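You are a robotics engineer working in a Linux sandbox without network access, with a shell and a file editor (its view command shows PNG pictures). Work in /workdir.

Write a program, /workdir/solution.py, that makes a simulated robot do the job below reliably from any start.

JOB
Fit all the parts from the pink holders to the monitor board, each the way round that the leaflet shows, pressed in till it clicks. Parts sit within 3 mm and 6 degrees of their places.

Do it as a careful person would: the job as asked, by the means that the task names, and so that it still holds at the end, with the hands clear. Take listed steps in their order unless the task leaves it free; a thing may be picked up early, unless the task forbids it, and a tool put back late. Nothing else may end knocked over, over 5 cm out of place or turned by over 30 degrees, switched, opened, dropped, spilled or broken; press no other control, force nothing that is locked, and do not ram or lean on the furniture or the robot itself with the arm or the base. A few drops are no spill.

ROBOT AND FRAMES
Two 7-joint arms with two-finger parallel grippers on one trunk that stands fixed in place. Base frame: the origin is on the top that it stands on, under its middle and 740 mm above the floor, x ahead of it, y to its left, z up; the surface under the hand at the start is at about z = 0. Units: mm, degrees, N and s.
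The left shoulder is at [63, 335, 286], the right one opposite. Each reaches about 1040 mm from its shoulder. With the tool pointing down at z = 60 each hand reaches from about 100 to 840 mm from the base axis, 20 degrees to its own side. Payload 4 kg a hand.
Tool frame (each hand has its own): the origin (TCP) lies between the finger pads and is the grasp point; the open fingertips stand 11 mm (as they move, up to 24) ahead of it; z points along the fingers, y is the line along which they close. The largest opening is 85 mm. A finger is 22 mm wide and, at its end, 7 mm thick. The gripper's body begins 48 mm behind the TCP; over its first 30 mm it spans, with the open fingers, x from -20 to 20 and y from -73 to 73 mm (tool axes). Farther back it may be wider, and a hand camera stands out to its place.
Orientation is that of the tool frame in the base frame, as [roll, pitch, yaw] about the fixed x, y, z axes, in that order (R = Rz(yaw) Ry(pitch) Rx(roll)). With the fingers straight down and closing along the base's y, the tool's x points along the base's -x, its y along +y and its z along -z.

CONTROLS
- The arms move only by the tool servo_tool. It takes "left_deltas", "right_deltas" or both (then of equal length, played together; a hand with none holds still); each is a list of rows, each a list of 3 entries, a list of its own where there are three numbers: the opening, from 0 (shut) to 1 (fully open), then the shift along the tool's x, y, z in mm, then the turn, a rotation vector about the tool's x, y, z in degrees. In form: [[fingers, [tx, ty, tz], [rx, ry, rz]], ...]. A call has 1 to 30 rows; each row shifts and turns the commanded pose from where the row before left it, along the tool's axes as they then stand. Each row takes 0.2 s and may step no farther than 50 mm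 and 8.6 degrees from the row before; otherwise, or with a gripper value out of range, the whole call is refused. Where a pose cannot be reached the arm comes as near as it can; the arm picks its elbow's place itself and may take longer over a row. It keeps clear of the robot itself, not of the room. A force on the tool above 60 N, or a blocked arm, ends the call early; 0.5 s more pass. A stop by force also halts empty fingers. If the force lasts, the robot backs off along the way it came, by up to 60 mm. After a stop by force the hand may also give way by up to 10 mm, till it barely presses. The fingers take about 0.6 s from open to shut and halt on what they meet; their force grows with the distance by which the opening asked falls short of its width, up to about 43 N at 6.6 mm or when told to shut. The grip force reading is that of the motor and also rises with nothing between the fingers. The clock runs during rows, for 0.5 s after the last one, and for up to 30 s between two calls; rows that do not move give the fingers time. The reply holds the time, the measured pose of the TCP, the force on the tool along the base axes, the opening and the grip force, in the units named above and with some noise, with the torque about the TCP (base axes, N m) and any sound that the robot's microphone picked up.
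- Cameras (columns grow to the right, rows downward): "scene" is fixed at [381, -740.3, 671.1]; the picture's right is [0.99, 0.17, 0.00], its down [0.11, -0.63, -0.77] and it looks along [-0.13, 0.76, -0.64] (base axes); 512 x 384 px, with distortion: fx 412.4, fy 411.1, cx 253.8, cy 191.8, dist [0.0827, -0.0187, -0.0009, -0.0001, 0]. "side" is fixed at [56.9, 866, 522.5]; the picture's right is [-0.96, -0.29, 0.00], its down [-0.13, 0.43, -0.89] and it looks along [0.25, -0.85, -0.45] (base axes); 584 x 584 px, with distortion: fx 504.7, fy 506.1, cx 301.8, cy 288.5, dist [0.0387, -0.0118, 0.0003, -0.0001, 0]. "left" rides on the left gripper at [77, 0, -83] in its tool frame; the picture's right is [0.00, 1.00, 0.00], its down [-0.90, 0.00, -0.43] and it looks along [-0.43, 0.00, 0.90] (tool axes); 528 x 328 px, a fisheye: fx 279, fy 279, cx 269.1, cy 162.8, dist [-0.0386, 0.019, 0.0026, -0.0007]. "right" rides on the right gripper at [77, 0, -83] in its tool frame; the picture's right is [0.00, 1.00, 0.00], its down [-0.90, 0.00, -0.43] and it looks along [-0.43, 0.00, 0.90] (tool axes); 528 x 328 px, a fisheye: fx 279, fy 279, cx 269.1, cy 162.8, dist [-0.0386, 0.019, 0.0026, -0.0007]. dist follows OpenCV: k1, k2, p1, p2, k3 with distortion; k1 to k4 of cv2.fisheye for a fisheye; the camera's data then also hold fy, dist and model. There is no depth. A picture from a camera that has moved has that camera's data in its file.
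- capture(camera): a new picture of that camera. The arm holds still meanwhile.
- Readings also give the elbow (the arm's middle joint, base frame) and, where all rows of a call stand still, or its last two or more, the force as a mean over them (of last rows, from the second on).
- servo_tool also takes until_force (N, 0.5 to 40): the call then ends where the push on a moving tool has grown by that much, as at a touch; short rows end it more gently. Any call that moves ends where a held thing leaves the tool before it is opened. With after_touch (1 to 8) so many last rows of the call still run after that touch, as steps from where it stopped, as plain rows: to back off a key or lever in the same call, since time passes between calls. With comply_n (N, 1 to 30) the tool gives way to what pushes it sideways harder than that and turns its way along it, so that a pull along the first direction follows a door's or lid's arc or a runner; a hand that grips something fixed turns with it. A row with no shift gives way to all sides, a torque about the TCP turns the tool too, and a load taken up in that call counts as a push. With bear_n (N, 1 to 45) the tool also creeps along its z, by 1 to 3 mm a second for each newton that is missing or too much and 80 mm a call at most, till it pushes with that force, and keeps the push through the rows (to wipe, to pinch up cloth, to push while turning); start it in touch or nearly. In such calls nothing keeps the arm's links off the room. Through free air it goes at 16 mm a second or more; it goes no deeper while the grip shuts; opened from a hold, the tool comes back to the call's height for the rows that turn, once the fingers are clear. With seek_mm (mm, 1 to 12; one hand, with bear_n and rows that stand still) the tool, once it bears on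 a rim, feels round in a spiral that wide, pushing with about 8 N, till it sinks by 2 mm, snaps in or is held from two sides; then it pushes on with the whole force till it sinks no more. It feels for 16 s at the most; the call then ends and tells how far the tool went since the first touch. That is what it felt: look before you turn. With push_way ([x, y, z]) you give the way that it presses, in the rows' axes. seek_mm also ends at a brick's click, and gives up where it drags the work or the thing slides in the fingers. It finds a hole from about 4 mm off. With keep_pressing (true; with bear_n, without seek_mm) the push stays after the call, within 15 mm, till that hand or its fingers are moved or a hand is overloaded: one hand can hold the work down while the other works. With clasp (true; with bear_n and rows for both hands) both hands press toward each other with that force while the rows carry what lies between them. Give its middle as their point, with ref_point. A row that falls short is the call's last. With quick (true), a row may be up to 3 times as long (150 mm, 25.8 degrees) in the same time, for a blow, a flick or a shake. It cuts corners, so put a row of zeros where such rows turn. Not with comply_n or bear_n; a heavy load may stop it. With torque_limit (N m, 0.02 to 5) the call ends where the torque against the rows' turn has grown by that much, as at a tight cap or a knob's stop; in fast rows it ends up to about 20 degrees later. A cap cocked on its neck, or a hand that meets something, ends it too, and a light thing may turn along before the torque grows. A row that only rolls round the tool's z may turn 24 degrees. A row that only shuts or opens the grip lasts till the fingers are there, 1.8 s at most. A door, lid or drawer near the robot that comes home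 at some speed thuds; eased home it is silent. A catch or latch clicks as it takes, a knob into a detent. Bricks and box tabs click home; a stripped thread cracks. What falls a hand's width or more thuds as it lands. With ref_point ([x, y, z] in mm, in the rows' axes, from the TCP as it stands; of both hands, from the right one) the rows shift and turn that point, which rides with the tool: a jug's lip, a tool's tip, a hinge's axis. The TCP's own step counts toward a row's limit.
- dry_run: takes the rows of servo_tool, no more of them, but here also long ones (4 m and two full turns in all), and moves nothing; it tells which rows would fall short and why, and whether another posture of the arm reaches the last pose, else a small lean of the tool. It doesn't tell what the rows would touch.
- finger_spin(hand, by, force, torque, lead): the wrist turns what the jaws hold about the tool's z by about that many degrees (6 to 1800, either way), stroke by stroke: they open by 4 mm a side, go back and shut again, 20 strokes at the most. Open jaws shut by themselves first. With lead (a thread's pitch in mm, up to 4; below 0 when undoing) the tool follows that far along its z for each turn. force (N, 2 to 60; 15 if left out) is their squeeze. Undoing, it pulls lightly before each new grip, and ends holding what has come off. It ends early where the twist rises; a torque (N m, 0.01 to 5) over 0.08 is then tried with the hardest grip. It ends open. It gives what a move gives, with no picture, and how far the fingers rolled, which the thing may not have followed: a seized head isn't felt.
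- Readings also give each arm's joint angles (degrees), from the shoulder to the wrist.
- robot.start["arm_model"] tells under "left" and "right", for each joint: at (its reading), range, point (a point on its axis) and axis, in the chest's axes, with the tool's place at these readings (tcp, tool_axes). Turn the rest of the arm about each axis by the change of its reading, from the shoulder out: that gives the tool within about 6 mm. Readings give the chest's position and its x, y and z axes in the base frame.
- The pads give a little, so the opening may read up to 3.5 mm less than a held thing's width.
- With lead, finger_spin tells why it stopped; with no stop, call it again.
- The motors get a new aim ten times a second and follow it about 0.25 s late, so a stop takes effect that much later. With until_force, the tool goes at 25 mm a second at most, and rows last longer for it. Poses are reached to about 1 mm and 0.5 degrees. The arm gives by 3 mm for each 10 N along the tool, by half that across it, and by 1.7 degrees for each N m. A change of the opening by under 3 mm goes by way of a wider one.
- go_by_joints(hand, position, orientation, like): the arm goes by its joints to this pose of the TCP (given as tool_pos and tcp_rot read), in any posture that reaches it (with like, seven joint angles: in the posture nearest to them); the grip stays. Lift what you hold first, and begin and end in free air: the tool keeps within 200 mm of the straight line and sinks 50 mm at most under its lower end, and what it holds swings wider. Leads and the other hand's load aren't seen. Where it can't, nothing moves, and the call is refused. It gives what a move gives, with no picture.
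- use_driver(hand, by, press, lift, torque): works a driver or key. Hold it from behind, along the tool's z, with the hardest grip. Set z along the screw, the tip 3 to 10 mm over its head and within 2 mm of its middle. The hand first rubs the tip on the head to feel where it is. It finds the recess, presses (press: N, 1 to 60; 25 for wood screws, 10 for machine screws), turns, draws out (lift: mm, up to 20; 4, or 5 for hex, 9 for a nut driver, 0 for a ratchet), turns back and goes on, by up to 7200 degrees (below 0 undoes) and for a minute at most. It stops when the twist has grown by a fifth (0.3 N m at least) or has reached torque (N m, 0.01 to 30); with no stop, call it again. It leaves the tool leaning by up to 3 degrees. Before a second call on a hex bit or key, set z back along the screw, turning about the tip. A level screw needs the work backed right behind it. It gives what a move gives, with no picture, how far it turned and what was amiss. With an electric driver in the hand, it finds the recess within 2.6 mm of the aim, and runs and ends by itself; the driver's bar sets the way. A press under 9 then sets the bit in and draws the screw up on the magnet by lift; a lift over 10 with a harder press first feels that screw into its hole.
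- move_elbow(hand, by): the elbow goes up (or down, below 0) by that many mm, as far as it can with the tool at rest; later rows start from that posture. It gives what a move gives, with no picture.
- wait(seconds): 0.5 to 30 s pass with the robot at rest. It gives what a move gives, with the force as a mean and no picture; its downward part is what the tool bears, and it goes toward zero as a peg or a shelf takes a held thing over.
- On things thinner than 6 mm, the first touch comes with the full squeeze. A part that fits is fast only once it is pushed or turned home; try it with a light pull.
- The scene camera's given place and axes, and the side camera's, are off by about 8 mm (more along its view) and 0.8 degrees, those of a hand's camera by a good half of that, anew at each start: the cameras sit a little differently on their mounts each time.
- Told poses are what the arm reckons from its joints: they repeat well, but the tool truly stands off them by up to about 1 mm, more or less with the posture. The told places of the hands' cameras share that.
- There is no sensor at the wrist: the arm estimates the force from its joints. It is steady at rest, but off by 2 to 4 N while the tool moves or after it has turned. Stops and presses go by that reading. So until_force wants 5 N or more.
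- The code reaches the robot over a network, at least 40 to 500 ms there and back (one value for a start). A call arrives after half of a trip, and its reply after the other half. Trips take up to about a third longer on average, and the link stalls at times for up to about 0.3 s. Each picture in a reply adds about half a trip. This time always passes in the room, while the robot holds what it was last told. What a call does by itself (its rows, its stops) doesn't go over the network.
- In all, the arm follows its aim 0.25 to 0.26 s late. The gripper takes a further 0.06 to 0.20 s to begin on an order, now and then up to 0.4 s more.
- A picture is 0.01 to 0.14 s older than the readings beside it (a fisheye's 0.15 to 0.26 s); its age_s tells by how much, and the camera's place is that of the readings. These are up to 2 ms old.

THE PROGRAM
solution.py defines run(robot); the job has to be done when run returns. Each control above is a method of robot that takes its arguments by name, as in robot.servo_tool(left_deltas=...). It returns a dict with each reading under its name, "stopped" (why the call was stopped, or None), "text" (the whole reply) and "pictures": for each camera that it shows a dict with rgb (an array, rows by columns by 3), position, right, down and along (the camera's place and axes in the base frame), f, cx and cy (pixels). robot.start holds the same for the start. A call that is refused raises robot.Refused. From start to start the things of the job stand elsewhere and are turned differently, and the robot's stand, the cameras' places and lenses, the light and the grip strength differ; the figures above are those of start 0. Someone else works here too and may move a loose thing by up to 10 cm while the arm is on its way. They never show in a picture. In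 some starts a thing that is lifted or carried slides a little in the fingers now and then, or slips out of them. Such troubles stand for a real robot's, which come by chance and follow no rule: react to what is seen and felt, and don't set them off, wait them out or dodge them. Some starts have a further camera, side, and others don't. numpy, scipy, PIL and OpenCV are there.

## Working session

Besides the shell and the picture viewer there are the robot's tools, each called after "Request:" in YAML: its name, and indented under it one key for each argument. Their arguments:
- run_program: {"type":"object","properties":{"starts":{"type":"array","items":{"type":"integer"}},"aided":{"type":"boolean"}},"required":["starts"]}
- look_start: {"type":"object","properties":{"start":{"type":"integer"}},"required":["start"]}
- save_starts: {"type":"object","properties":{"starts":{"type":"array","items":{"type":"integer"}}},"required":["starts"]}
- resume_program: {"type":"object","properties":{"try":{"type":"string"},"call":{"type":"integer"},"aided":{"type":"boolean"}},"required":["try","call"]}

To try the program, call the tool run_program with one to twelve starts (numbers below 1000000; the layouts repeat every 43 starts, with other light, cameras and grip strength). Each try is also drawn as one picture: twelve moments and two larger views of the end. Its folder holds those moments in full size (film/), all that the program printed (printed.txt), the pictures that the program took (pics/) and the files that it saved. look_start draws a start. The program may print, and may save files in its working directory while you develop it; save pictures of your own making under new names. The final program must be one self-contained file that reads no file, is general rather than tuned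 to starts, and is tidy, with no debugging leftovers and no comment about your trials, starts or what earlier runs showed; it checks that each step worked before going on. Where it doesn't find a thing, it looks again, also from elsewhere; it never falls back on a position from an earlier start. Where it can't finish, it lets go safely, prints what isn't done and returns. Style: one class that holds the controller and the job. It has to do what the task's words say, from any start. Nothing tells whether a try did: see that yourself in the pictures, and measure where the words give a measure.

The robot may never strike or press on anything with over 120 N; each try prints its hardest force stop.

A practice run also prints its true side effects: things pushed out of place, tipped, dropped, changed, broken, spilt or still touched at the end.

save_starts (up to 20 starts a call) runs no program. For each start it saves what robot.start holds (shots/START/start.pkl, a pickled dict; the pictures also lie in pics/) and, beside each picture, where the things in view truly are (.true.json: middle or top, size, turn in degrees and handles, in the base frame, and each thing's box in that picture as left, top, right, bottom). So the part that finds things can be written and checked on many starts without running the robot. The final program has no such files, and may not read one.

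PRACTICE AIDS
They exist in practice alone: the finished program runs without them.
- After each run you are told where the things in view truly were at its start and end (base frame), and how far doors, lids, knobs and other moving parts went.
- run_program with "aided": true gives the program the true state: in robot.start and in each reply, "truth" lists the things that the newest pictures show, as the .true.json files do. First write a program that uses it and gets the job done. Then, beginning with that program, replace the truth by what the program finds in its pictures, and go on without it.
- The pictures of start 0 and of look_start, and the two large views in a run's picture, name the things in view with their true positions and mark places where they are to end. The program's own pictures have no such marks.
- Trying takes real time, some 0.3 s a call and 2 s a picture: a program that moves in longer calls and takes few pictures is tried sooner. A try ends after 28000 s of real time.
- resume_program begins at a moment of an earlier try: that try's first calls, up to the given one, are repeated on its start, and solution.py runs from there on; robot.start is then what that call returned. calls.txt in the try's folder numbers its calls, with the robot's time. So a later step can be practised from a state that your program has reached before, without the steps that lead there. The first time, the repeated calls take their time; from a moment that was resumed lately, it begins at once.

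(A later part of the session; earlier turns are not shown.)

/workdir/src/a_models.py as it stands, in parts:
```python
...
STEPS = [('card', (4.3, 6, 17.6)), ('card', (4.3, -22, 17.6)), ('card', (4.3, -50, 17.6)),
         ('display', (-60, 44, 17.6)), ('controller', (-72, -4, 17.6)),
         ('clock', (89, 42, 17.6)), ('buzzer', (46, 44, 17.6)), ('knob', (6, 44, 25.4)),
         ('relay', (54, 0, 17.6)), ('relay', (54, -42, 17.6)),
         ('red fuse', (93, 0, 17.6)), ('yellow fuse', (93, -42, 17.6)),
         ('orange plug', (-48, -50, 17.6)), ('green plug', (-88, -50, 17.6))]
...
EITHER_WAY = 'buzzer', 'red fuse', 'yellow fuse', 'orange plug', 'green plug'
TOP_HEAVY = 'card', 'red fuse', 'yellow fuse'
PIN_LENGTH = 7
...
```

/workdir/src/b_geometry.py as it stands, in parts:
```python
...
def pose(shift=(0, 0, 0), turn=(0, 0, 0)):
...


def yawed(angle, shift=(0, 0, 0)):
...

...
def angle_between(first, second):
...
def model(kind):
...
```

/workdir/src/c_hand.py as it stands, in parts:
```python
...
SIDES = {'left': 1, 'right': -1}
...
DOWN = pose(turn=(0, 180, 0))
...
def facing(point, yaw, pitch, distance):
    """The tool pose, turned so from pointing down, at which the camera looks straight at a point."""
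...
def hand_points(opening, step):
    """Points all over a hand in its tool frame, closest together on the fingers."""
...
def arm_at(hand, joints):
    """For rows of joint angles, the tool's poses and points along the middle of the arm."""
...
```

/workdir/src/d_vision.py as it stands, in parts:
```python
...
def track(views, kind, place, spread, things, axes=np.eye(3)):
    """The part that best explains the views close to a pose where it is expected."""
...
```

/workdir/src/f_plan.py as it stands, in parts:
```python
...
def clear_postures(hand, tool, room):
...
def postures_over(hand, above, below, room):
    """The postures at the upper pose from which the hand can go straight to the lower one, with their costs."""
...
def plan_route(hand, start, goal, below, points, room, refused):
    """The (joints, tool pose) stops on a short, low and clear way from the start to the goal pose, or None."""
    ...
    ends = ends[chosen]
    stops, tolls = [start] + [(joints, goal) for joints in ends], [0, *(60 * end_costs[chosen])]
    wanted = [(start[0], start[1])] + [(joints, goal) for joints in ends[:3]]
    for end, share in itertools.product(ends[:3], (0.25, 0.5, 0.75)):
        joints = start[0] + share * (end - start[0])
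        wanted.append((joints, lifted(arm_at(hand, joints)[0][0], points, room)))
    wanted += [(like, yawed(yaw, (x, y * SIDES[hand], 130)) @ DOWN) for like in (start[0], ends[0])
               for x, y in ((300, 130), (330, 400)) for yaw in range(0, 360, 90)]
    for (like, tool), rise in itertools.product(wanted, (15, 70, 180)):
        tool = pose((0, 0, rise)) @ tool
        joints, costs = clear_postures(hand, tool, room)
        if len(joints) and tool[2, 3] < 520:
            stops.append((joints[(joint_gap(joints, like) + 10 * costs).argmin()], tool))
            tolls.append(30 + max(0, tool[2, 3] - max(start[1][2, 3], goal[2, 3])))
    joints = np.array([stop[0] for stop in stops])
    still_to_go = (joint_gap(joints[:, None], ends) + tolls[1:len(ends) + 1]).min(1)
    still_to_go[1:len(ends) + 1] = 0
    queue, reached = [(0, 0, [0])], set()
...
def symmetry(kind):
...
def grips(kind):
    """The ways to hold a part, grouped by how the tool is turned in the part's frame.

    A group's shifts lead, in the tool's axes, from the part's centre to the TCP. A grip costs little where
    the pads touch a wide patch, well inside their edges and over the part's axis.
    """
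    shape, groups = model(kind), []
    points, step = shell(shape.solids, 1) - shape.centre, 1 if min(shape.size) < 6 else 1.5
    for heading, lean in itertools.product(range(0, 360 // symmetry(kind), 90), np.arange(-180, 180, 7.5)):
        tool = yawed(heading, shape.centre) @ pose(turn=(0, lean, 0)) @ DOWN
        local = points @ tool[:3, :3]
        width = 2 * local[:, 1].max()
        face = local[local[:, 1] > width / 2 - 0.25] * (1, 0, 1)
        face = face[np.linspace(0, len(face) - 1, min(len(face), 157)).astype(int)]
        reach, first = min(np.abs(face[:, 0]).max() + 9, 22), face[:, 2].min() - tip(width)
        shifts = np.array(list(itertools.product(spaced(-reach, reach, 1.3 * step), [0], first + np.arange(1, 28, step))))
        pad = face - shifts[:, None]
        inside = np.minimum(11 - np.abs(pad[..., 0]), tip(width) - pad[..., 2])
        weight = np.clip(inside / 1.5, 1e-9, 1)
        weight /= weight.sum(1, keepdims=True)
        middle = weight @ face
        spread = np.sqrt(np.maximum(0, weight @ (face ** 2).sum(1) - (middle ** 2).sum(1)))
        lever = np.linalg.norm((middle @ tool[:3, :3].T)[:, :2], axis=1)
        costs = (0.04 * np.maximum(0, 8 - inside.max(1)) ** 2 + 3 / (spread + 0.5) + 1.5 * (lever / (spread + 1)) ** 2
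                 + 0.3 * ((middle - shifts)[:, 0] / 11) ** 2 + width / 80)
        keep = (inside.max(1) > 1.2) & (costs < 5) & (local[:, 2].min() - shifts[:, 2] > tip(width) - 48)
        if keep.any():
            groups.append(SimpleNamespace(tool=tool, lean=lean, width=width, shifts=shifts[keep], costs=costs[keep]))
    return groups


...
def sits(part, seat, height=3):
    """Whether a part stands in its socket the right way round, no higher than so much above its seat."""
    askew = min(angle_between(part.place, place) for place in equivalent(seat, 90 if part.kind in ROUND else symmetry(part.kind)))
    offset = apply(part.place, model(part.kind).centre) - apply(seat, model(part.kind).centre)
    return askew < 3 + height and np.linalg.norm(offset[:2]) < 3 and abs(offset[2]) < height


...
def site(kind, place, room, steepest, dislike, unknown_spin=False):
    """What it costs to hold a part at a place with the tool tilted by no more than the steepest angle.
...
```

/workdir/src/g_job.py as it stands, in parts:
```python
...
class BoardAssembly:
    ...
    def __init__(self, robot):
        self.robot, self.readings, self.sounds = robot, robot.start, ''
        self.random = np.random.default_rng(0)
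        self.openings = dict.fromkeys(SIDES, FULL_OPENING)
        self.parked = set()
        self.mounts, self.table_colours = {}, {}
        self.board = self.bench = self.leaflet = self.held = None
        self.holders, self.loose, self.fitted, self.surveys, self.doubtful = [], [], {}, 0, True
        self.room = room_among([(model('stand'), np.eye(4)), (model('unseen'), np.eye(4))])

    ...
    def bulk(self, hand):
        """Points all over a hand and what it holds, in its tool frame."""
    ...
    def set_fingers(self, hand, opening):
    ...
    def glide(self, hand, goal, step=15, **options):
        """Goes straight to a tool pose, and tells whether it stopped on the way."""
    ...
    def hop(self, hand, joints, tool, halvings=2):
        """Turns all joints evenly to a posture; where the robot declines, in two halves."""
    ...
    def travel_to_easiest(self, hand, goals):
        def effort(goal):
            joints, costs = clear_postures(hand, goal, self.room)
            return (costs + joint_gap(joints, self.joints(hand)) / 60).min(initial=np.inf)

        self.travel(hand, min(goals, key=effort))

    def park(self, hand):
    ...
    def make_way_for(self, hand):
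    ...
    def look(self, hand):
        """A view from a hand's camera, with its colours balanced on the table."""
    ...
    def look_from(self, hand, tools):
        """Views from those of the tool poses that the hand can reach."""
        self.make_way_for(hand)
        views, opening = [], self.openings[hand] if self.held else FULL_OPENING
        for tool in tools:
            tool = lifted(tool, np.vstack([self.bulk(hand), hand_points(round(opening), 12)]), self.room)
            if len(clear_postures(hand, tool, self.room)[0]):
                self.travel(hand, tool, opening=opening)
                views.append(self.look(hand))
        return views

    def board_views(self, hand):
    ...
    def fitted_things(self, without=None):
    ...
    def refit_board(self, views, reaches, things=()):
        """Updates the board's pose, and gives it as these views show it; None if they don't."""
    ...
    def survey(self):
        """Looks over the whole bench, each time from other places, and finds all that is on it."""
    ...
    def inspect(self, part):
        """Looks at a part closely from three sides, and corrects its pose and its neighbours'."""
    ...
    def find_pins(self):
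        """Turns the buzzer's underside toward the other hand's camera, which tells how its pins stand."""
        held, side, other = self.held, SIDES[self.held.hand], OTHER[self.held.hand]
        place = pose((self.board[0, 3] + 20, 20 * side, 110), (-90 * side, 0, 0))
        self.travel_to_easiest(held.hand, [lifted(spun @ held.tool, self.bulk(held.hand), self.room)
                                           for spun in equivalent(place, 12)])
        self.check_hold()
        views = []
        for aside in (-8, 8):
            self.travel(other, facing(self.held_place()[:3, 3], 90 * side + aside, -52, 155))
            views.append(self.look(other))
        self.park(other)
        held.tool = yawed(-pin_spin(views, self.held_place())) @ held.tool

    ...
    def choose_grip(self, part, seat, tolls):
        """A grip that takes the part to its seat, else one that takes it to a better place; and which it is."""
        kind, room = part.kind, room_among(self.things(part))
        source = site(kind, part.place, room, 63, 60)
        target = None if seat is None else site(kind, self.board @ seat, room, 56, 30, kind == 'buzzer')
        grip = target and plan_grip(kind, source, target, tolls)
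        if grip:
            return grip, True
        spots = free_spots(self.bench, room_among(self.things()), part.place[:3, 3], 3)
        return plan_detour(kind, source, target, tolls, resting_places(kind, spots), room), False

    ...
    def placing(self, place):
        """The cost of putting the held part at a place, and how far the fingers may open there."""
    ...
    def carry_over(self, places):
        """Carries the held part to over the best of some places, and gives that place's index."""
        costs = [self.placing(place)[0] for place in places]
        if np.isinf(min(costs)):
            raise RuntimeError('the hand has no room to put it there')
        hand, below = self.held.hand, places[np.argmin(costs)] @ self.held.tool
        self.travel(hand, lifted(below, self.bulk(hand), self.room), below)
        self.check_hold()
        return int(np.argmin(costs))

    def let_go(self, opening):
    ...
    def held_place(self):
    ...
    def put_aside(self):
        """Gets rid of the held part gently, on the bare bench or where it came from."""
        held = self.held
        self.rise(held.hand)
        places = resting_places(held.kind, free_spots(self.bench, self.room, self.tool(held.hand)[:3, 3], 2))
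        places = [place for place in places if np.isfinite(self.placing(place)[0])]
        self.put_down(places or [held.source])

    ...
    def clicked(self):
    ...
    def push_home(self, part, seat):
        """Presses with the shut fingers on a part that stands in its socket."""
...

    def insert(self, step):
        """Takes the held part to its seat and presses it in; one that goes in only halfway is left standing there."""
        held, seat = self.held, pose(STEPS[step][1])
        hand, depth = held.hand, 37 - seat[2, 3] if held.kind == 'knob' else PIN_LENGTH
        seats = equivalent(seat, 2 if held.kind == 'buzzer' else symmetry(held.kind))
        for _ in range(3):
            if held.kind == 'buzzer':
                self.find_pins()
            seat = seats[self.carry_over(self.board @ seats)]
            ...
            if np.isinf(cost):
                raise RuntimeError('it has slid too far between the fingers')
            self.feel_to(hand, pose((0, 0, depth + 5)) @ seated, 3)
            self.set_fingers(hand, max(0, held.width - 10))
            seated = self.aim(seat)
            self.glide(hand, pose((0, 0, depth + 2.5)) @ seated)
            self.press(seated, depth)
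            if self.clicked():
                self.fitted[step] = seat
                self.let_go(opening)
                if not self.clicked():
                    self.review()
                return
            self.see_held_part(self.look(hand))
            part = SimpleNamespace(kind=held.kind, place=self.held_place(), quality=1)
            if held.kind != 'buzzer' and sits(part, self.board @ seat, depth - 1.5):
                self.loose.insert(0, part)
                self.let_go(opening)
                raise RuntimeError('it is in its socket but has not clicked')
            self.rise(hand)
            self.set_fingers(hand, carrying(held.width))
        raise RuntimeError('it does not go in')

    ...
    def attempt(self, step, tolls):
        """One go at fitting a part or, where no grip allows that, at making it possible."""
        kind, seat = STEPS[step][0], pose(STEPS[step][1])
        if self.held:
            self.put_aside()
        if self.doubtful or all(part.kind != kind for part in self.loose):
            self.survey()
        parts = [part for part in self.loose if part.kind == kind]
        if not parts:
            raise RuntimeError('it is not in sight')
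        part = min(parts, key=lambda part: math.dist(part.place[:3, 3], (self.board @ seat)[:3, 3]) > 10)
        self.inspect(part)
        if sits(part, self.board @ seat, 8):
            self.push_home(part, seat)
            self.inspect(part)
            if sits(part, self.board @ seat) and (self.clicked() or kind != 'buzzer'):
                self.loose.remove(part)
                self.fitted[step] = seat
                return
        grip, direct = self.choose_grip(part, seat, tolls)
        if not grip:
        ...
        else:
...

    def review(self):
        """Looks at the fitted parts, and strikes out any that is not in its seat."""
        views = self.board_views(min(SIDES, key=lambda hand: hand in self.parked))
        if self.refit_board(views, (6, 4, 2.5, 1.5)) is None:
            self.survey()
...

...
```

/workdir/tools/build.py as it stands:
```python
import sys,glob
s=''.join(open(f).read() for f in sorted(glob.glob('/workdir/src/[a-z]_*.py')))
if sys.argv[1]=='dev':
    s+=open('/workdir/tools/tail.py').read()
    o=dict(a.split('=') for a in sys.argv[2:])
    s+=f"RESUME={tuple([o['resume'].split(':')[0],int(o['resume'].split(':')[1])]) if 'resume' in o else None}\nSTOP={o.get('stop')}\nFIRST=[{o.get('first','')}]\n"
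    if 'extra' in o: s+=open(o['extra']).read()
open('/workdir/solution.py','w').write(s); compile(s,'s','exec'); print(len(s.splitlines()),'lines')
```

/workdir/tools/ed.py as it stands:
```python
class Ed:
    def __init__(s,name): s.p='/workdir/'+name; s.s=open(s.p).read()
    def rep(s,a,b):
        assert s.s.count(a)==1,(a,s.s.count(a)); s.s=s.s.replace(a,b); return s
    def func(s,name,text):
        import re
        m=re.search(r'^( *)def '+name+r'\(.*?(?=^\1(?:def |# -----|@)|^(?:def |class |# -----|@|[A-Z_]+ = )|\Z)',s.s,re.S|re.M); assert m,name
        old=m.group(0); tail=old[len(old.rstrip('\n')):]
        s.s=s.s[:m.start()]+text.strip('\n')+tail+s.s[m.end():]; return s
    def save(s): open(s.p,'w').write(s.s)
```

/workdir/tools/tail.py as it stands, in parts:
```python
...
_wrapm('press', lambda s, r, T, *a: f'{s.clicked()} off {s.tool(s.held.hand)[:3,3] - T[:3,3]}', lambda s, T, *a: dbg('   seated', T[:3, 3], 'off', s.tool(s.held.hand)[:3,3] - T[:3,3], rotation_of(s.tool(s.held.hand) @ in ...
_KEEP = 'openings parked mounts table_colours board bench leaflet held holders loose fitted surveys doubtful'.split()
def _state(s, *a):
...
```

```bash
cd /workdir && cat > x/e.py <<'E'
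from ed import Ed
e=Ed('src/f_plan.py')
e.rep("""    for heading, lean in itertools.product(range(0, 360 // symmetry(kind), 90), np.arange(-180, 180, 7.5)):
        tool = yawed(heading, shape.centre) @ pose(turn=(0, lean, 0)) @ DOWN
""","""    sideways = [(yawed(heading), 0) for heading in range(0, 360 // symmetry(kind), 90)]
    endways = [(pose(turn=(roll, 0, 0)), 1) for roll in (90, -90) if kind not in FLAT + ('buzzer',)]
    for (frame, toll), lean in itertools.product(sideways + endways, np.arange(-180, 180, 7.5)):
        tool = pose(shape.centre) @ frame @ pose(turn=(0, lean, 0)) @ DOWN
""")
e.rep("""        face = local[local[:, 1] > width / 2 - 0.25] * (1, 0, 1)
""","""        face = min((local[side * local[:, 1] > width / 2 - 0.25] for side in (1, -1)), key=len) * (1, 0, 1)
""")
e.rep("""+ 0.3 * ((middle - shifts)[:, 0] / 11) ** 2 + width / 80)
        keep = (inside.max(1) > 1.2) & (costs < 5) &""","""+ 0.3 * ((middle - shifts)[:, 0] / 11) ** 2 + width / 80 + toll)
        keep = (inside.max(1) > 1.2) & (costs < 5 + toll) &""")
e.rep("""    for (like, tool), rise in itertools.product(wanted, (15, 70, 180)):
""","""    for like, swing in itertools.product((start[0], ends[0]), (15, 40)):
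        straight = np.array([swing, 12, 0, 130, like[4], math.copysign(12, like[5]), like[6]])
        wanted.append((straight, arm_at(hand, straight)[0][0]))
    for (like, tool), rise in itertools.product(wanted, (15, 70, 180)):
""")
e.rep("np.linalg.norm(offset[:2]) < 3 and","np.linalg.norm(offset[:2]) < 0.5 + height / 2 and")
e.save()
e=Ed('src/a_models.py')
e.rep("TOP_HEAVY =","FLAT = 'display', 'controller', 'clock'\nTOP_HEAVY =").save()
e=Ed('src/g_job.py')
e.func('travel','''
    def reaches(self, hand, goal, below=None, opening=None):
        """Takes a hand round everything to a tool pose, if it can, in a posture fit to go on to the pose below."""
        below, opening, refused = goal if below is None else below, opening or self.openings[hand], []
        if not len(postures_over(hand, goal, below, self.room)[0]):
            return False
        self.rise(hand, hand_points(round(opening), 12))
        self.set_fingers(hand, opening)
        self.parked.discard(hand)
        for _ in range(4):
            route = plan_route(hand, (self.joints(hand), self.tool(hand)), goal, below, self.bulk(hand), self.room, refused)
            if not route:
                if self.tool(hand)[2, 3] > 200:
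                    break
                self.glide(hand, pose((0, 0, 50)) @ self.tool(hand), 10, until_force=10)
                continue
            try:
                for joints, tool in route:
                    self.hop(hand, joints, tool)
                return True
            except self.robot.Refused:
                if math.dist(self.tool(hand)[:3, 3], goal[:3, 3]) < 50 and angle_between(self.tool(hand), goal) < 20:
                    break
                refused.append(joints)
        return False

    def travel(self, hand, goal, below=None, opening=None):
        if not self.reaches(hand, goal, below, opening):
            raise RuntimeError('the arm finds no way')
''')
e.rep("""        self.travel(hand, min(goals, key=effort))
""","""        if not any(self.reaches(hand, goal) for goal in sorted(goals, key=effort)[:3]):
            raise RuntimeError('the arm finds no way')
""")
e.rep("""            if len(clear_postures(hand, tool, self.room)[0]):
                self.travel(hand, tool, opening=opening)
                views.append""","""            if self.reaches(hand, tool, opening=opening):
                views.append""")
e.rep("""        place = pose((self.board[0, 3] + 20, 20 * side, 110)""","""        place = pose((self.board[0, 3] + 50, 30 * side, 110)""")
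e.rep("""        for aside in (-8, 8):
            self.travel(other, facing(self.held_place()[:3, 3], 90 * side + aside, -52, 155))
            views.append(self.look(other))
        self.park(other)
""","""        for aside in (8, -8, 16, -16, 24, -24):
            if len(views) < 2 and self.reaches(other, facing(self.held_place()[:3, 3], (90 + aside) * side, -52, 155)):
                views.append(self.look(other))
        self.park(other)
        if not views:
            raise RuntimeError('its pins cannot be looked at')
""")
e.rep("site(kind, self.board @ seat, room, 56, 30, kind == 'buzzer')","site(kind, self.board @ seat, room, 46, 30, kind == 'buzzer')")
e.rep("""        costs = [self.placing(place)[0] for place in places]
""","""        costs = [self.placing(place)[0] + math.dist(place[:3, 3], self.held_place()[:3, 3]) / 200 for place in places]
""")
e.rep("""        self.rise(held.hand)
        places = resting_places""","""        self.rise(held.hand)
        self.make_way_for(held.hand)
        places = resting_places""")
e.rep("""                self.fitted[step] = seat
                self.let_go(opening)
                if not self.clicked():
                    self.review()
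                return
""","""                self.fitted[step] = seat
                self.let_go(opening)
                if self.clicked():
                    self.snapped.add(step)
                self.verify([self.look(hand)], [step])
                return
""")
e.rep("""        self.parked = set()
""","""        self.parked, self.snapped = set(), set()
""")
e.rep("""        if sits(part, self.board @ seat, 8):
            self.push_home(part, seat)
            self.inspect(part)
            if sits(part, self.board @ seat) and (self.clicked() or kind != 'buzzer'):
                self.loose.remove(part)
                self.fitted[step] = seat
                return
        grip, direct""","""        if sits(part, self.board @ seat, 8) and self.settle(part, step):
            self.loose.remove(part)
            self.fitted[step] = seat
            return
        self.snapped.discard(step)
        grip, direct""")
e.rep("""    def insert(self, step):""","""    def settle(self, part, step):
        \"\"\"Makes a part that stands in its socket sit properly if it can, and tells whether it does.\"\"\"
        seat = pose(STEPS[step][1])
        if step not in self.snapped or not sits(part, self.board @ seat, 2.3):
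            self.push_home(part, seat)
            if self.clicked():
                self.snapped.add(step)
            self.inspect(part)
        return sits(part, self.board @ seat) and (step in self.snapped or part.kind != 'buzzer')

    def verify(self, views, steps):
        \"\"\"Counts the parts of these steps as loose again unless the views show them well in their seats.\"\"\"
        if self.refit_board(views, (6, 4, 2.5, 1.5)) is None:
            self.survey()
            return
        for step in steps:
            place, others = self.board @ self.fitted[step], [(model('board'), self.board), *self.fitted_things(step)]
            seen = track(views, STEPS[step][0], place, (1, 1, 2, 2, 2, 2), [views[0].fingers][:0] + others)
            if seen.edges < 0.25 or not sits(seen, place, 2.7) or step not in self.snapped | self.checked:
                del self.fitted[step]
                self.loose.insert(0, seen)

    def insert(self, step):""")
e.func('review','''
    def review(self):
        self.verify(self.board_views(min(SIDES, key=lambda hand: hand in self.parked)), list(self.fitted))
''')
e.rep("[views[0].fingers][:0] + others","others")
e.rep(" or step not in self.snapped | self.checked:",":")
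e.save()
e=Ed('tools/tail.py')
e.rep("_KEEP = 'openings parked","_KEEP = 'snapped openings parked").save()
E
tools/py x/e.py; python3 tools/build.py dev; grep -n "def verify" -A14 src/g_job.py
```

```text
1922 lines
473:    def verify(self, views, steps):
474-        """Counts the parts of these steps as loose again unless the views show them well in their seats."""
475-        if self.refit_board(views, (6, 4, 2.5, 1.5)) is None:
476-            self.survey()
477-            return
478-        for step in steps:
479-            place, others = self.board @ self.fitted[step], [(model('board'), self.board), *self.fitted_things(step)]
480-            seen = track(views, STEPS[step][0], place, (1, 1, 2, 2, 2, 2), others)
481-            if seen.edges < 0.25 or not sits(seen, place, 2.7):
482-                del self.fitted[step]
483-                self.loose.insert(0, seen)
484-
485-    def insert(self, step):
486-        """Takes the held part to its seat and presses it in; one that goes in only halfway is left standing there."""
487-        held, seat = self.held, pose(STEPS[step][1])
```

```bash
cd /workdir; ls; wc -l src/*.py
```

```text
__pycache__
pics
runs
shots
solution.py
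src
start0
tools
view
x
  128 src/a_models.py
  142 src/b_geometry.py
   90 src/c_hand.py
  347 src/d_vision.py
  194 src/e_survey.py
  323 src/f_plan.py
  603 src/g_job.py
 1827 total
```

```bash
cd /workdir; cat src/g_job.py | head -480
```

```text
# ---------------------------------------------------------------- the controller and the job

# For the left hand; the right one takes their mirror images.
PARKING = 180, 600, 320
SURVEY_POINTS = (230, 400, 260), (440, 390, 305), (380, 230, 240), (220, 170, 240), (330, 40, 240)
BOARD_VIEWS = (-90, 0, 230), (-170, -10, 190), (-20, 20, 200), (-90, 25, 185)
SPOTTING_ORDER = 'display', 'controller', 'clock', 'card', 'buzzer', 'relay', 'green plug', 'orange plug', 'knob', \
    'red fuse', 'yellow fuse'
ATTEMPTS = 12


class BoardAssembly:
    """Moves the arms, keeps a model of the bench, and fits the parts. Whatever goes wrong raises RuntimeError."""

    def __init__(self, robot):
        self.robot, self.readings, self.sounds = robot, robot.start, ''
        self.random = np.random.default_rng(0)
        self.openings = dict.fromkeys(SIDES, FULL_OPENING)
        self.parked, self.snapped = set(), set()
        self.mounts, self.table_colours = {}, {}
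        self.board = self.bench = self.leaflet = self.held = None
        self.holders, self.loose, self.fitted, self.surveys, self.doubtful = [], [], {}, 0, True
        self.room = room_among([(model('stand'), np.eye(4)), (model('unseen'), np.eye(4))])

    # ------------------------------------------------------------ moving

    def command(self, control, **arguments):
        """Runs a control, and tells why it stopped early if it did."""
        self.readings = getattr(self.robot, control)(**arguments)
        self.sounds += f" {self.readings.get('heard', '')}"
        stopped = self.readings['stopped']
        if self.held and stopped and 'left the tool' in stopped:
            self.lose_part()
        return stopped

    def tool(self, hand):
        turn = Rotation.from_euler('xyz', self.readings[f'{hand}_tcp_rot'], degrees=True)
        return pose(self.readings[f'{hand}_tool_pos'], turn.as_rotvec(degrees=True))

    def joints(self, hand):
        return np.array(self.readings[f'{hand}_joint angles'])

    def bulk(self, hand):
        """Points all over a hand and what it holds, in its tool frame."""
        points = hand_points(round(self.openings[hand]), 12)
        if self.held and self.held.hand == hand:
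            return np.vstack([points, apply(inverse(self.held.tool), shell(SHAPES[self.held.kind], 6))])
        return points

    def servo(self, hand, steps, **options):
        rows = [[self.openings[hand] / FULL_OPENING, list(map(float, shift)), list(map(float, turn))] for shift, turn in steps]
        return self.command('servo_tool', **{f'{hand}_deltas': rows}, **options)

    def stand(self, hand, count, **options):
        return self.servo(hand, [((0, 0, 0), (0, 0, 0))] * count, **options)

    def set_fingers(self, hand, opening):
        if opening != self.openings[hand]:
            self.openings[hand] = opening
            self.stand(hand, 5)

    def glide(self, hand, goal, step=15, **options):
        """Goes straight to a tool pose, and tells whether it stopped on the way."""
        change = inverse(self.tool(hand)) @ goal
        shift, turn = change[:3, 3], rotation_of(change)
        count = min(28, math.ceil(max(np.linalg.norm(shift) / step, np.linalg.norm(turn) / 3, 1)))
        steps = [(shift @ pose(turn=turn * index / count)[:3, :3] / count, turn / count) for index in range(count)]
        return self.servo(hand, steps + [((0, 0, 0), (0, 0, 0))] * (1 if options else 2), **options)

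    def feel_to(self, hand, goal, slack):
        """Goes gently to a tool pose; something must not stop it more than the slack short of it."""
        for _ in range(3):
            before = math.dist(self.tool(hand)[:3, 3], goal[:3, 3])
            self.glide(hand, goal, 5, until_force=7)
            left = math.dist(self.tool(hand)[:3, 3], goal[:3, 3])
            if left < slack:
                return
            if before - left < 1.5:
                break
        self.doubtful = True
        raise RuntimeError('something is in the way')

    def rise(self, hand, *more_points):
        """Draws a hand up till it is free to travel."""
        points, here = np.vstack([self.bulk(hand), *more_points]), self.tool(hand)
        if clearance(self.room.travel, apply(here, points)) < 2:
            above = lifted(here, points, self.room) if self.held else pose_above(here, points, self.room)
            way = above[:3, 3] - here[:3, 3]
            self.glide(hand, pose(way * min(1, 150 / np.linalg.norm(way))) @ here, 10)

    def hop(self, hand, joints, tool, halvings=2):
        """Turns all joints evenly to a posture; where the robot declines, in two halves."""
        angles = Rotation.from_matrix(tool[:3, :3]).as_euler('xyz', degrees=True)
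        try:
            if self.command('go_by_joints', hand=hand, position=tool[:3, 3].tolist(), orientation=angles.tolist(),
                            like=joints.tolist()):
                self.doubtful = True
                raise RuntimeError('the arm was stopped on its way')
        except self.robot.Refused:
            if not halvings:
                raise
            middle = (self.joints(hand) + joints) / 2
            self.hop(hand, middle, arm_at(hand, middle)[0][0], halvings - 1)
            self.hop(hand, joints, tool, halvings - 1)

    def reaches(self, hand, goal, below=None, opening=None):
        """Takes a hand round everything to a tool pose, if it can, in a posture fit to go on to the pose below."""
        below, opening, refused = goal if below is None else below, opening or self.openings[hand], []
        if not len(postures_over(hand, goal, below, self.room)[0]):
            return False
        self.rise(hand, hand_points(round(opening), 12))
        self.set_fingers(hand, opening)
        self.parked.discard(hand)
        for _ in range(4):
            route = plan_route(hand, (self.joints(hand), self.tool(hand)), goal, below, self.bulk(hand), self.room, refused)
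            if not route:
                if self.tool(hand)[2, 3] > 200:
                    break
                self.glide(hand, pose((0, 0, 50)) @ self.tool(hand), 10, until_force=10)
                continue
            try:
                for joints, tool in route:
                    self.hop(hand, joints, tool)
                return True
            except self.robot.Refused:
                if math.dist(self.tool(hand)[:3, 3], goal[:3, 3]) < 50 and angle_between(self.tool(hand), goal) < 20:
                    break
                refused.append(joints)
        return False

    def travel(self, hand, goal, below=None, opening=None):
        if not self.reaches(hand, goal, below, opening):
            raise RuntimeError('the arm finds no way')

    def travel_to_easiest(self, hand, goals):
        def effort(goal):
            joints, costs = clear_postures(hand, goal, self.room)
            return (costs + joint_gap(joints, self.joints(hand)) / 60).min(initial=np.inf)

        if not any(self.reaches(hand, goal) for goal in sorted(goals, key=effort)[:3]):
            raise RuntimeError('the arm finds no way')

    def park(self, hand):
        if hand not in self.parked:
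            place = np.multiply(PARKING, (1, SIDES[hand], 1))
            self.travel_to_easiest(hand, [yawed(yaw, place) @ DOWN for yaw in range(0, 360, 45)])
            self.parked.add(hand)

    def make_way_for(self, hand):
        self.park(OTHER[hand])

    # ------------------------------------------------------------ looking

    def look(self, hand):
        """A view from a hand's camera, with its colours balanced on the table."""
        self.command('wait', seconds=0.5)
        picture = self.robot.capture(camera=hand)['pictures'][hand]
        colour = table_colour(picture['rgb'])
        if colour is not None:
            self.table_colours[hand] = colour
        gain = np.float32(MATERIALS['table'][0]) / np.float32(self.table_colours.get(hand, MATERIALS['table'][0]))
        rgb = np.minimum(picture['rgb'] * gain, 255 * gain.min())
        turn = Rotation.from_matrix(np.transpose([picture[axis] for axis in ('right', 'down', 'along')]))
        return SimpleNamespace(
            pose=pose(picture['position'], turn.as_rotvec(degrees=True)) @ self.mounts.get(hand, np.eye(4)),
            rgb=rgb, smooth=np.sqrt(cv2.GaussianBlur(rgb, (0, 0), 0.5) + 8), dist=picture['dist'],
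            focal=np.array([picture['f'], picture['fy']]), centre=np.array([picture['cx'], picture['cy']]),
            fingers=(body(finger_solids(self.readings[f'{hand}_opening'])), self.tool(hand)))

    def look_from(self, hand, tools):
        """Views from those of the tool poses that the hand can reach."""
        self.make_way_for(hand)
        views, opening = [], self.openings[hand] if self.held else FULL_OPENING
        for tool in tools:
            tool = lifted(tool, np.vstack([self.bulk(hand), hand_points(round(opening), 12)]), self.room)
            if self.reaches(hand, tool, opening=opening):
                views.append(self.look(hand))
        return views

    def board_views(self, hand):
        return self.look_from(hand, [facing(self.board[:3, 3] + (0, 0, 15), yaw * SIDES[hand], pitch, distance)
                                     for yaw, pitch, distance in BOARD_VIEWS])

    def things(self, without=None):
        """All that is known to be on the bench, as (shape, pose)."""
        return [(model('stand'), np.eye(4)), (model('bench'), self.board), (model('leaflet'), self.leaflet),
                (model('board'), self.board), *self.holders, *self.fitted_things(),
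                *((model(part.kind), part.place) for part in self.loose if part is not without)]

    def fitted_things(self, without=None):
        return [(model(STEPS[step][0]), self.board @ seat) for step, seat in self.fitted.items() if step != without]

    def unfitted(self):
        return [kind for step, (kind, _) in enumerate(STEPS) if step not in self.fitted]

    def ground(self):
        return height_map([(model('board'), self.board), *self.holders])

    def refit_board(self, views, reaches, things=()):
        """Updates the board's pose, and gives it as these views show it; None if they don't."""
        seen, share = fit_edges(views, model('board'), self.board, (5, 5, 1, 0.3, 0.3, 3), reaches,
                                [*self.fitted_things(), *things], 2.5)
        if share < 0.3:
            return None
        self.board = yawed(math.degrees(math.atan2(seen[1, 0], seen[0, 0])), seen[:3, 3] * (1, 1, 0))
        return seen

    def survey(self):
        """Looks over the whole bench, each time from other places, and finds all that is on it."""
        by_hand, swing = {}, min(self.surveys, 1)
        self.surveys += 1
        for hand, side in SIDES.items():
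            by_hand[hand] = self.look_from(hand, [
                yawed(-90 * side + swing * self.random.uniform(-35, 35),
                      np.add((x, y * side + 30, z), swing * self.random.uniform(-30, 30, 3))) @ DOWN
                for x, y, z in SURVEY_POINTS])
        views = by_hand['left'] + by_hand['right']
        self.find_fixtures(views)
        for hand in reversed(SIDES):
            if hand not in self.mounts:
                self.calibrate(hand, by_hand[hand])
        self.find_fixtures(views)
        if self.refit_board(best_views(views, self.board[:3, 3], [], 4), (9, 7, 5, 3, 2, 1.5)) is None:
            raise RuntimeError('the board does not show clearly')
        self.loose, self.holders = [], []
        self.holders = find_holders(views, self.things())
        ground = self.ground()
        for kind in sorted(self.unfitted(), key=SPOTTING_ORDER.index):
            part = spot_part(views, kind, self.bench, ground, self.things())
            if part:
                self.loose.append(part)
        self.room, self.doubtful = room_among(self.things()), False

    def find_fixtures(self, views):
        bare, board = mosaic(views, bench_grid(2.5), set(), [])[TABLE], find_board(views)
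        leaflet = None if board is None else find_leaflet(views, bare, board)
        if leaflet is None:
            raise RuntimeError('the board or the leaflet is not in sight')
        self.board, self.leaflet, self.bench = board, leaflet, find_bench(bare)
        self.room = room_among(self.things())

    def calibrate(self, hand, views):
        mount, board, count = calibrate(views + self.board_views(hand), self.board)
        if count < 3:
            raise RuntimeError(f'the {hand} camera cannot be calibrated')
        self.mounts[hand], self.board = mount, board

    def inspect(self, part):
        """Looks at a part closely from three sides, and corrects its pose and its neighbours'."""
        near, turn = apply(part.place, model(part.kind).centre), self.random.uniform(0, 30)
        self.room = room_among(self.things())
        plans = {hand: plan_views(hand, self.joints(hand), near, self.room, self.things(part), turn) for hand in SIDES}
        hand = min(SIDES, key=lambda hand: plans[hand][1] + (hand in self.parked))
        views = self.look_from(hand, plans[hand][0])
        doubtful, self.doubtful = self.doubtful, True
        if not views:
            raise RuntimeError('it cannot be looked at')
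        for index, (shape, place) in enumerate(self.holders):
            if (np.abs(apply(inverse(place), near)[:2]) < (120, 170)).all():
                place, share = fit_edges(views, shape, place, LEVEL, (4, 3, 2, 1.5), self.things(), 3)
                if share < 0.25:
                    raise RuntimeError('a holder has moved')
                self.holders[index] = shape, place
        if (np.abs(apply(inverse(self.board), near)[:2]) < (160, 120)).all() and self.refit_board(views, (4, 3, 2, 1.5)) is None:
            raise RuntimeError('the board has moved')
        ground = self.ground()
        if part.quality:
            seen = fit_part(views, part.kind, near, ground, self.things(part))
        else:
            seen = spot_part(views, part.kind, self.bench, ground, self.things(part))
        if not seen or seen.quality < 0.65 or seen.edges < 0.4:
            raise RuntimeError('it is not where it was')
        part.place, part.quality = seen.place, seen.quality
        for other in self.loose:
            if other is not part and math.dist(other.place[:3, 3], part.place[:3, 3]) < 90:
                seen = track(views, other.kind, other.place, (1.5, 1.5, 1, 3, 3, 3), self.things(other))
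                other.place = seen.place if seen.edges > 0.4 else other.place
        self.doubtful = doubtful

    def see_held_part(self, view):
        """Corrects the grip by where the view shows the part between the fingers."""
        held, tool = self.held, self.tool(self.held.hand)
        seen = track([view], held.kind, tool @ inverse(held.tool), (1.5, 0.5, 0.8, 1, 5, 0.01 if held.kind in ROUND else 1),
                     self.things(), tool[:3, :3])
        if seen.edges < 0.25:
            raise RuntimeError('it does not show clearly between the fingers')
        held.tool = inverse(seen.place) @ tool

    def find_pins(self):
        """Turns the buzzer's underside toward the other hand's camera, which tells how its pins stand."""
        held, side, other = self.held, SIDES[self.held.hand], OTHER[self.held.hand]
        place = pose((self.board[0, 3] + 50, 30 * side, 110), (-90 * side, 0, 0))
        self.travel_to_easiest(held.hand, [lifted(spun @ held.tool, self.bulk(held.hand), self.room)
                                           for spun in equivalent(place, 12)])
        self.check_hold()
        views = []
        for aside in (8, -8, 16, -16, 24, -24):
            if len(views) < 2 and self.reaches(other, facing(self.held_place()[:3, 3], (90 + aside) * side, -52, 155)):
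                views.append(self.look(other))
        self.park(other)
        if not views:
            raise RuntimeError('its pins cannot be looked at')
        held.tool = yawed(-pin_spin(views, self.held_place())) @ held.tool

    # ------------------------------------------------------------ handling

    def choose_grip(self, part, seat, tolls):
        """A grip that takes the part to its seat, else one that takes it to a better place; and which it is."""
        kind, room = part.kind, room_among(self.things(part))
        source = site(kind, part.place, room, 63, 60)
        target = None if seat is None else site(kind, self.board @ seat, room, 46, 30, kind == 'buzzer')
        grip = target and plan_grip(kind, source, target, tolls)
        if grip:
            return grip, True
        spots = free_spots(self.bench, room_among(self.things()), part.place[:3, 3], 3)
        return plan_detour(kind, source, target, tolls, resting_places(kind, spots), room), False

    def pick_up(self, part, grip):
        hand, below = grip.hand, grip.source @ grip.tool
        self.make_way_for(hand)
        self.travel(hand, pose_above(below, hand_points(round(grip.opening), 12), self.room), below, grip.opening)
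        seen = track([self.look(hand)], part.kind, grip.source, (2, 2, 0.01, 0.01, 0.01, 0.01 if part.kind in ROUND else 1),
                     self.things(part))
        if seen.edges < 0.3 or math.dist(seen.place[:3, 3], grip.source[:3, 3]) > 5:
            self.doubtful = True
            raise RuntimeError('it has moved')
        below = seen.place @ grip.tool
        self.feel_to(hand, pose(way_out(below) * 30) @ below, 3)
        self.feel_to(hand, below, 2)
        if np.ptp(apply(seen.place, hull(part.kind))[:, 2]) < 8:
            self.glide(hand, pose((0, 0, -5)) @ below, 0.7, until_force=5)
            if lowest(part.kind, seen.place) > 2.5:
                self.glide(hand, pose((0, 0, 1.2)) @ self.tool(hand))
        self.set_fingers(hand, carrying(grip.width))
        if not -2 < self.readings[f'{hand}_opening'] - grip.width < 3:
            self.set_fingers(hand, grip.opening)
            raise RuntimeError('the fingers missed it')
        grip.tool, self.held = inverse(seen.place) @ self.tool(hand), grip
        self.loose.remove(part)
        self.room = room_among(self.things())
        self.rise(hand)
        self.check_hold()

    def check_hold(self):
        hand = self.held.hand
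        if self.readings[f'{hand}_opening'] < self.openings[hand] + 1.2 and self.readings[f'{hand}_opening'] < self.held.width - 2.5:
            self.lose_part()

    def lose_part(self):
        """Notes that the held part lies somewhere under the hand."""
        self.loose.insert(0, SimpleNamespace(kind=self.held.kind, place=self.place_below(), quality=0))
        self.held = None
        raise RuntimeError('it slipped out of the fingers')

    def placing(self, place):
        """The cost of putting the held part at a place, and how far the fingers may open there."""
        tool = pose((0, 0, 1.5)) @ place @ self.held.tool
        if np.isinf(leaning_cost(tool, 70, 40)):
            return np.inf, 0
        leeway = np.linspace(0, 1, 3).repeat([1, 14, 14])[:, None] * np.vstack([(0, 0, 0), sphere(14), sphere(14)])
        costs, openings = hold_costs(tool, self.held.width, 2 * leeway, self.room)
        costs = costs[list(SIDES).index(self.held.hand)] + 3 * np.linalg.norm(leeway, axis=1)
        return costs.min() + leaning_cost(tool, 70, 40), openings[costs.argmin()]

    def carry_over(self, places):
        """Carries the held part to over the best of some places, and gives that place's index."""
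        costs = [self.placing(place)[0] + math.dist(place[:3, 3], self.held_place()[:3, 3]) / 200 for place in places]
        if np.isinf(min(costs)):
            raise RuntimeError('the hand has no room to put it there')
        hand, below = self.held.hand, places[np.argmin(costs)] @ self.held.tool
        self.travel(hand, lifted(below, self.bulk(hand), self.room), below)
        self.check_hold()
        return int(np.argmin(costs))

    def let_go(self, opening):
        hand, self.held = self.held.hand, None
        self.set_fingers(hand, opening)
        self.room = room_among(self.things())
        self.rise(hand)

    def held_place(self):
        return self.tool(self.held.hand) @ inverse(self.held.tool)

    def place_below(self):
        """The pose that the held part would have if it were lowered straight onto what is under it."""
        place = self.held_place()
        return pose((0, 0, height_at(self.room.heights, place[:3, 3]) - lowest(self.held.kind, place))) @ place

    def lower(self, place):
        """Lowers the held part till it touches at a place, and lets go."""
        held, opening = self.held, self.placing(place)[1] or opening_for(self.held.width, 6)
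        self.glide(held.hand, pose((0, 0, 8)) @ place @ held.tool, 5, until_force=7)
        self.glide(held.hand, pose((0, 0, -1)) @ place @ held.tool, 1, until_force=5)
        self.loose.insert(0, SimpleNamespace(kind=held.kind, place=self.held_place(), quality=0))
        self.let_go(opening)

    def put_down(self, places):
        self.lower(places[self.carry_over(places)])

    def put_aside(self):
        """Gets rid of the held part gently, on the bare bench or where it came from."""
        held = self.held
        self.rise(held.hand)
        self.make_way_for(held.hand)
        places = resting_places(held.kind, free_spots(self.bench, self.room, self.tool(held.hand)[:3, 3], 2))
        places = [place for place in places if np.isfinite(self.placing(place)[0])]
        self.put_down(places or [held.source])

    def aim(self, seat):
        """From a new picture, the tool pose at which the held part would sit in its seat."""
        held, view = self.held, self.look(self.held.hand)
        self.check_hold()
        self.see_held_part(view)
        board = self.refit_board([view], (6, 4, 2.5, 1.5), [(model(held.kind), self.held_place())])
        if board is None:
            self.doubtful = True
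            raise RuntimeError('the board has moved')
        return pose(apply(board, seat[:3, 3]) - apply(self.board, seat[:3, 3])) @ self.board @ seat @ held.tool

    def bear_down(self, hand, force, count=8, **options):
        self.stand(hand, count, bear_n=force, push_way=(-self.tool(hand)[2, :3]).tolist(), **options)

    def clicked(self):
        return self.sounds.rfind('snap') > self.sounds.rfind('pop')

    def press(self, seated, depth):
        """Feels the held part into its socket and presses ever harder till it clicks, then fully home."""
        hand, self.sounds = self.held.hand, ''
        self.glide(hand, pose((0, 0, -1.5)) @ seated, 1, until_force=6)
        for force, seeking in ((9, False), (11, True), (14, False), (18, False), (22, False)):
            *astray, sunk = seated[:3, 3] - self.tool(hand)[:3, 3] + (0, 0, depth)
            if self.clicked() or sunk > depth + 3 or force > 11 and (sunk < 1.2 or math.hypot(*astray) > 4.5):
                break
            if not seeking:
                self.bear_down(hand, force)
            elif sunk < 2.5:
                self.bear_down(hand, force, 3, seek_mm=3)
        if self.clicked() and self.tool(hand)[2, 3] > seated[2, 3] + 0.5:
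            self.bear_down(hand, 11)

    def push_home(self, part, seat):
        """Presses with the shut fingers on a part that stands in its socket."""
        top, self.sounds = apply(self.board @ seat, (0, 0, model(part.kind).high[:, 2].max() + tip(1))), ''
        tools = [self.board @ yawed(yaw) @ DOWN for yaw in range(0, 360, 90)]
        tools = [pose(top - tool[:3, 3]) @ tool for tool in tools]
        costs = np.array([hold_costs(pose((0, 0, 2)) @ tool, 0, np.zeros((1, 3)), room_among(self.things(part)))[0] for tool in tools])
        if np.isinf(costs.min()):
            return
        index, side, _ = np.unravel_index(costs.argmin(), costs.shape)
        hand, seated = list(SIDES)[side], tools[index]
        self.make_way_for(hand)
        self.travel(hand, lifted(seated, hand_points(1, 12), self.room), seated, 1)
        self.feel_to(hand, pose((0, 0, 12)) @ seated, 3)
        self.glide(hand, pose((0, 0, -1.5)) @ seated, 1, until_force=6)
        for force in (10, 16, 22, 28):
            self.bear_down(hand, force)
            if self.clicked() or self.tool(hand)[2, 3] < seated[2, 3] + 1:
                break
        self.rise(hand)

    def settle(self, part, step):
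        """Makes a part that stands in its socket sit properly if it can, and tells whether it does."""
        seat = pose(STEPS[step][1])
        if step not in self.snapped or not sits(part, self.board @ seat, 2.3):
            self.push_home(part, seat)
            if self.clicked():
                self.snapped.add(step)
            self.inspect(part)
        return sits(part, self.board @ seat) and (step in self.snapped or part.kind != 'buzzer')

    def verify(self, views, steps):
        """Counts the parts of these steps as loose again unless the views show them well in their seats."""
        if self.refit_board(views, (6, 4, 2.5, 1.5)) is None:
            self.survey()
            return
        for step in steps:
            place, others = self.board @ self.fitted[step], [(model('board'), self.board), *self.fitted_things(step)]
            seen = track(views, STEPS[step][0], place, (1, 1, 2, 2, 2, 2), others)
```

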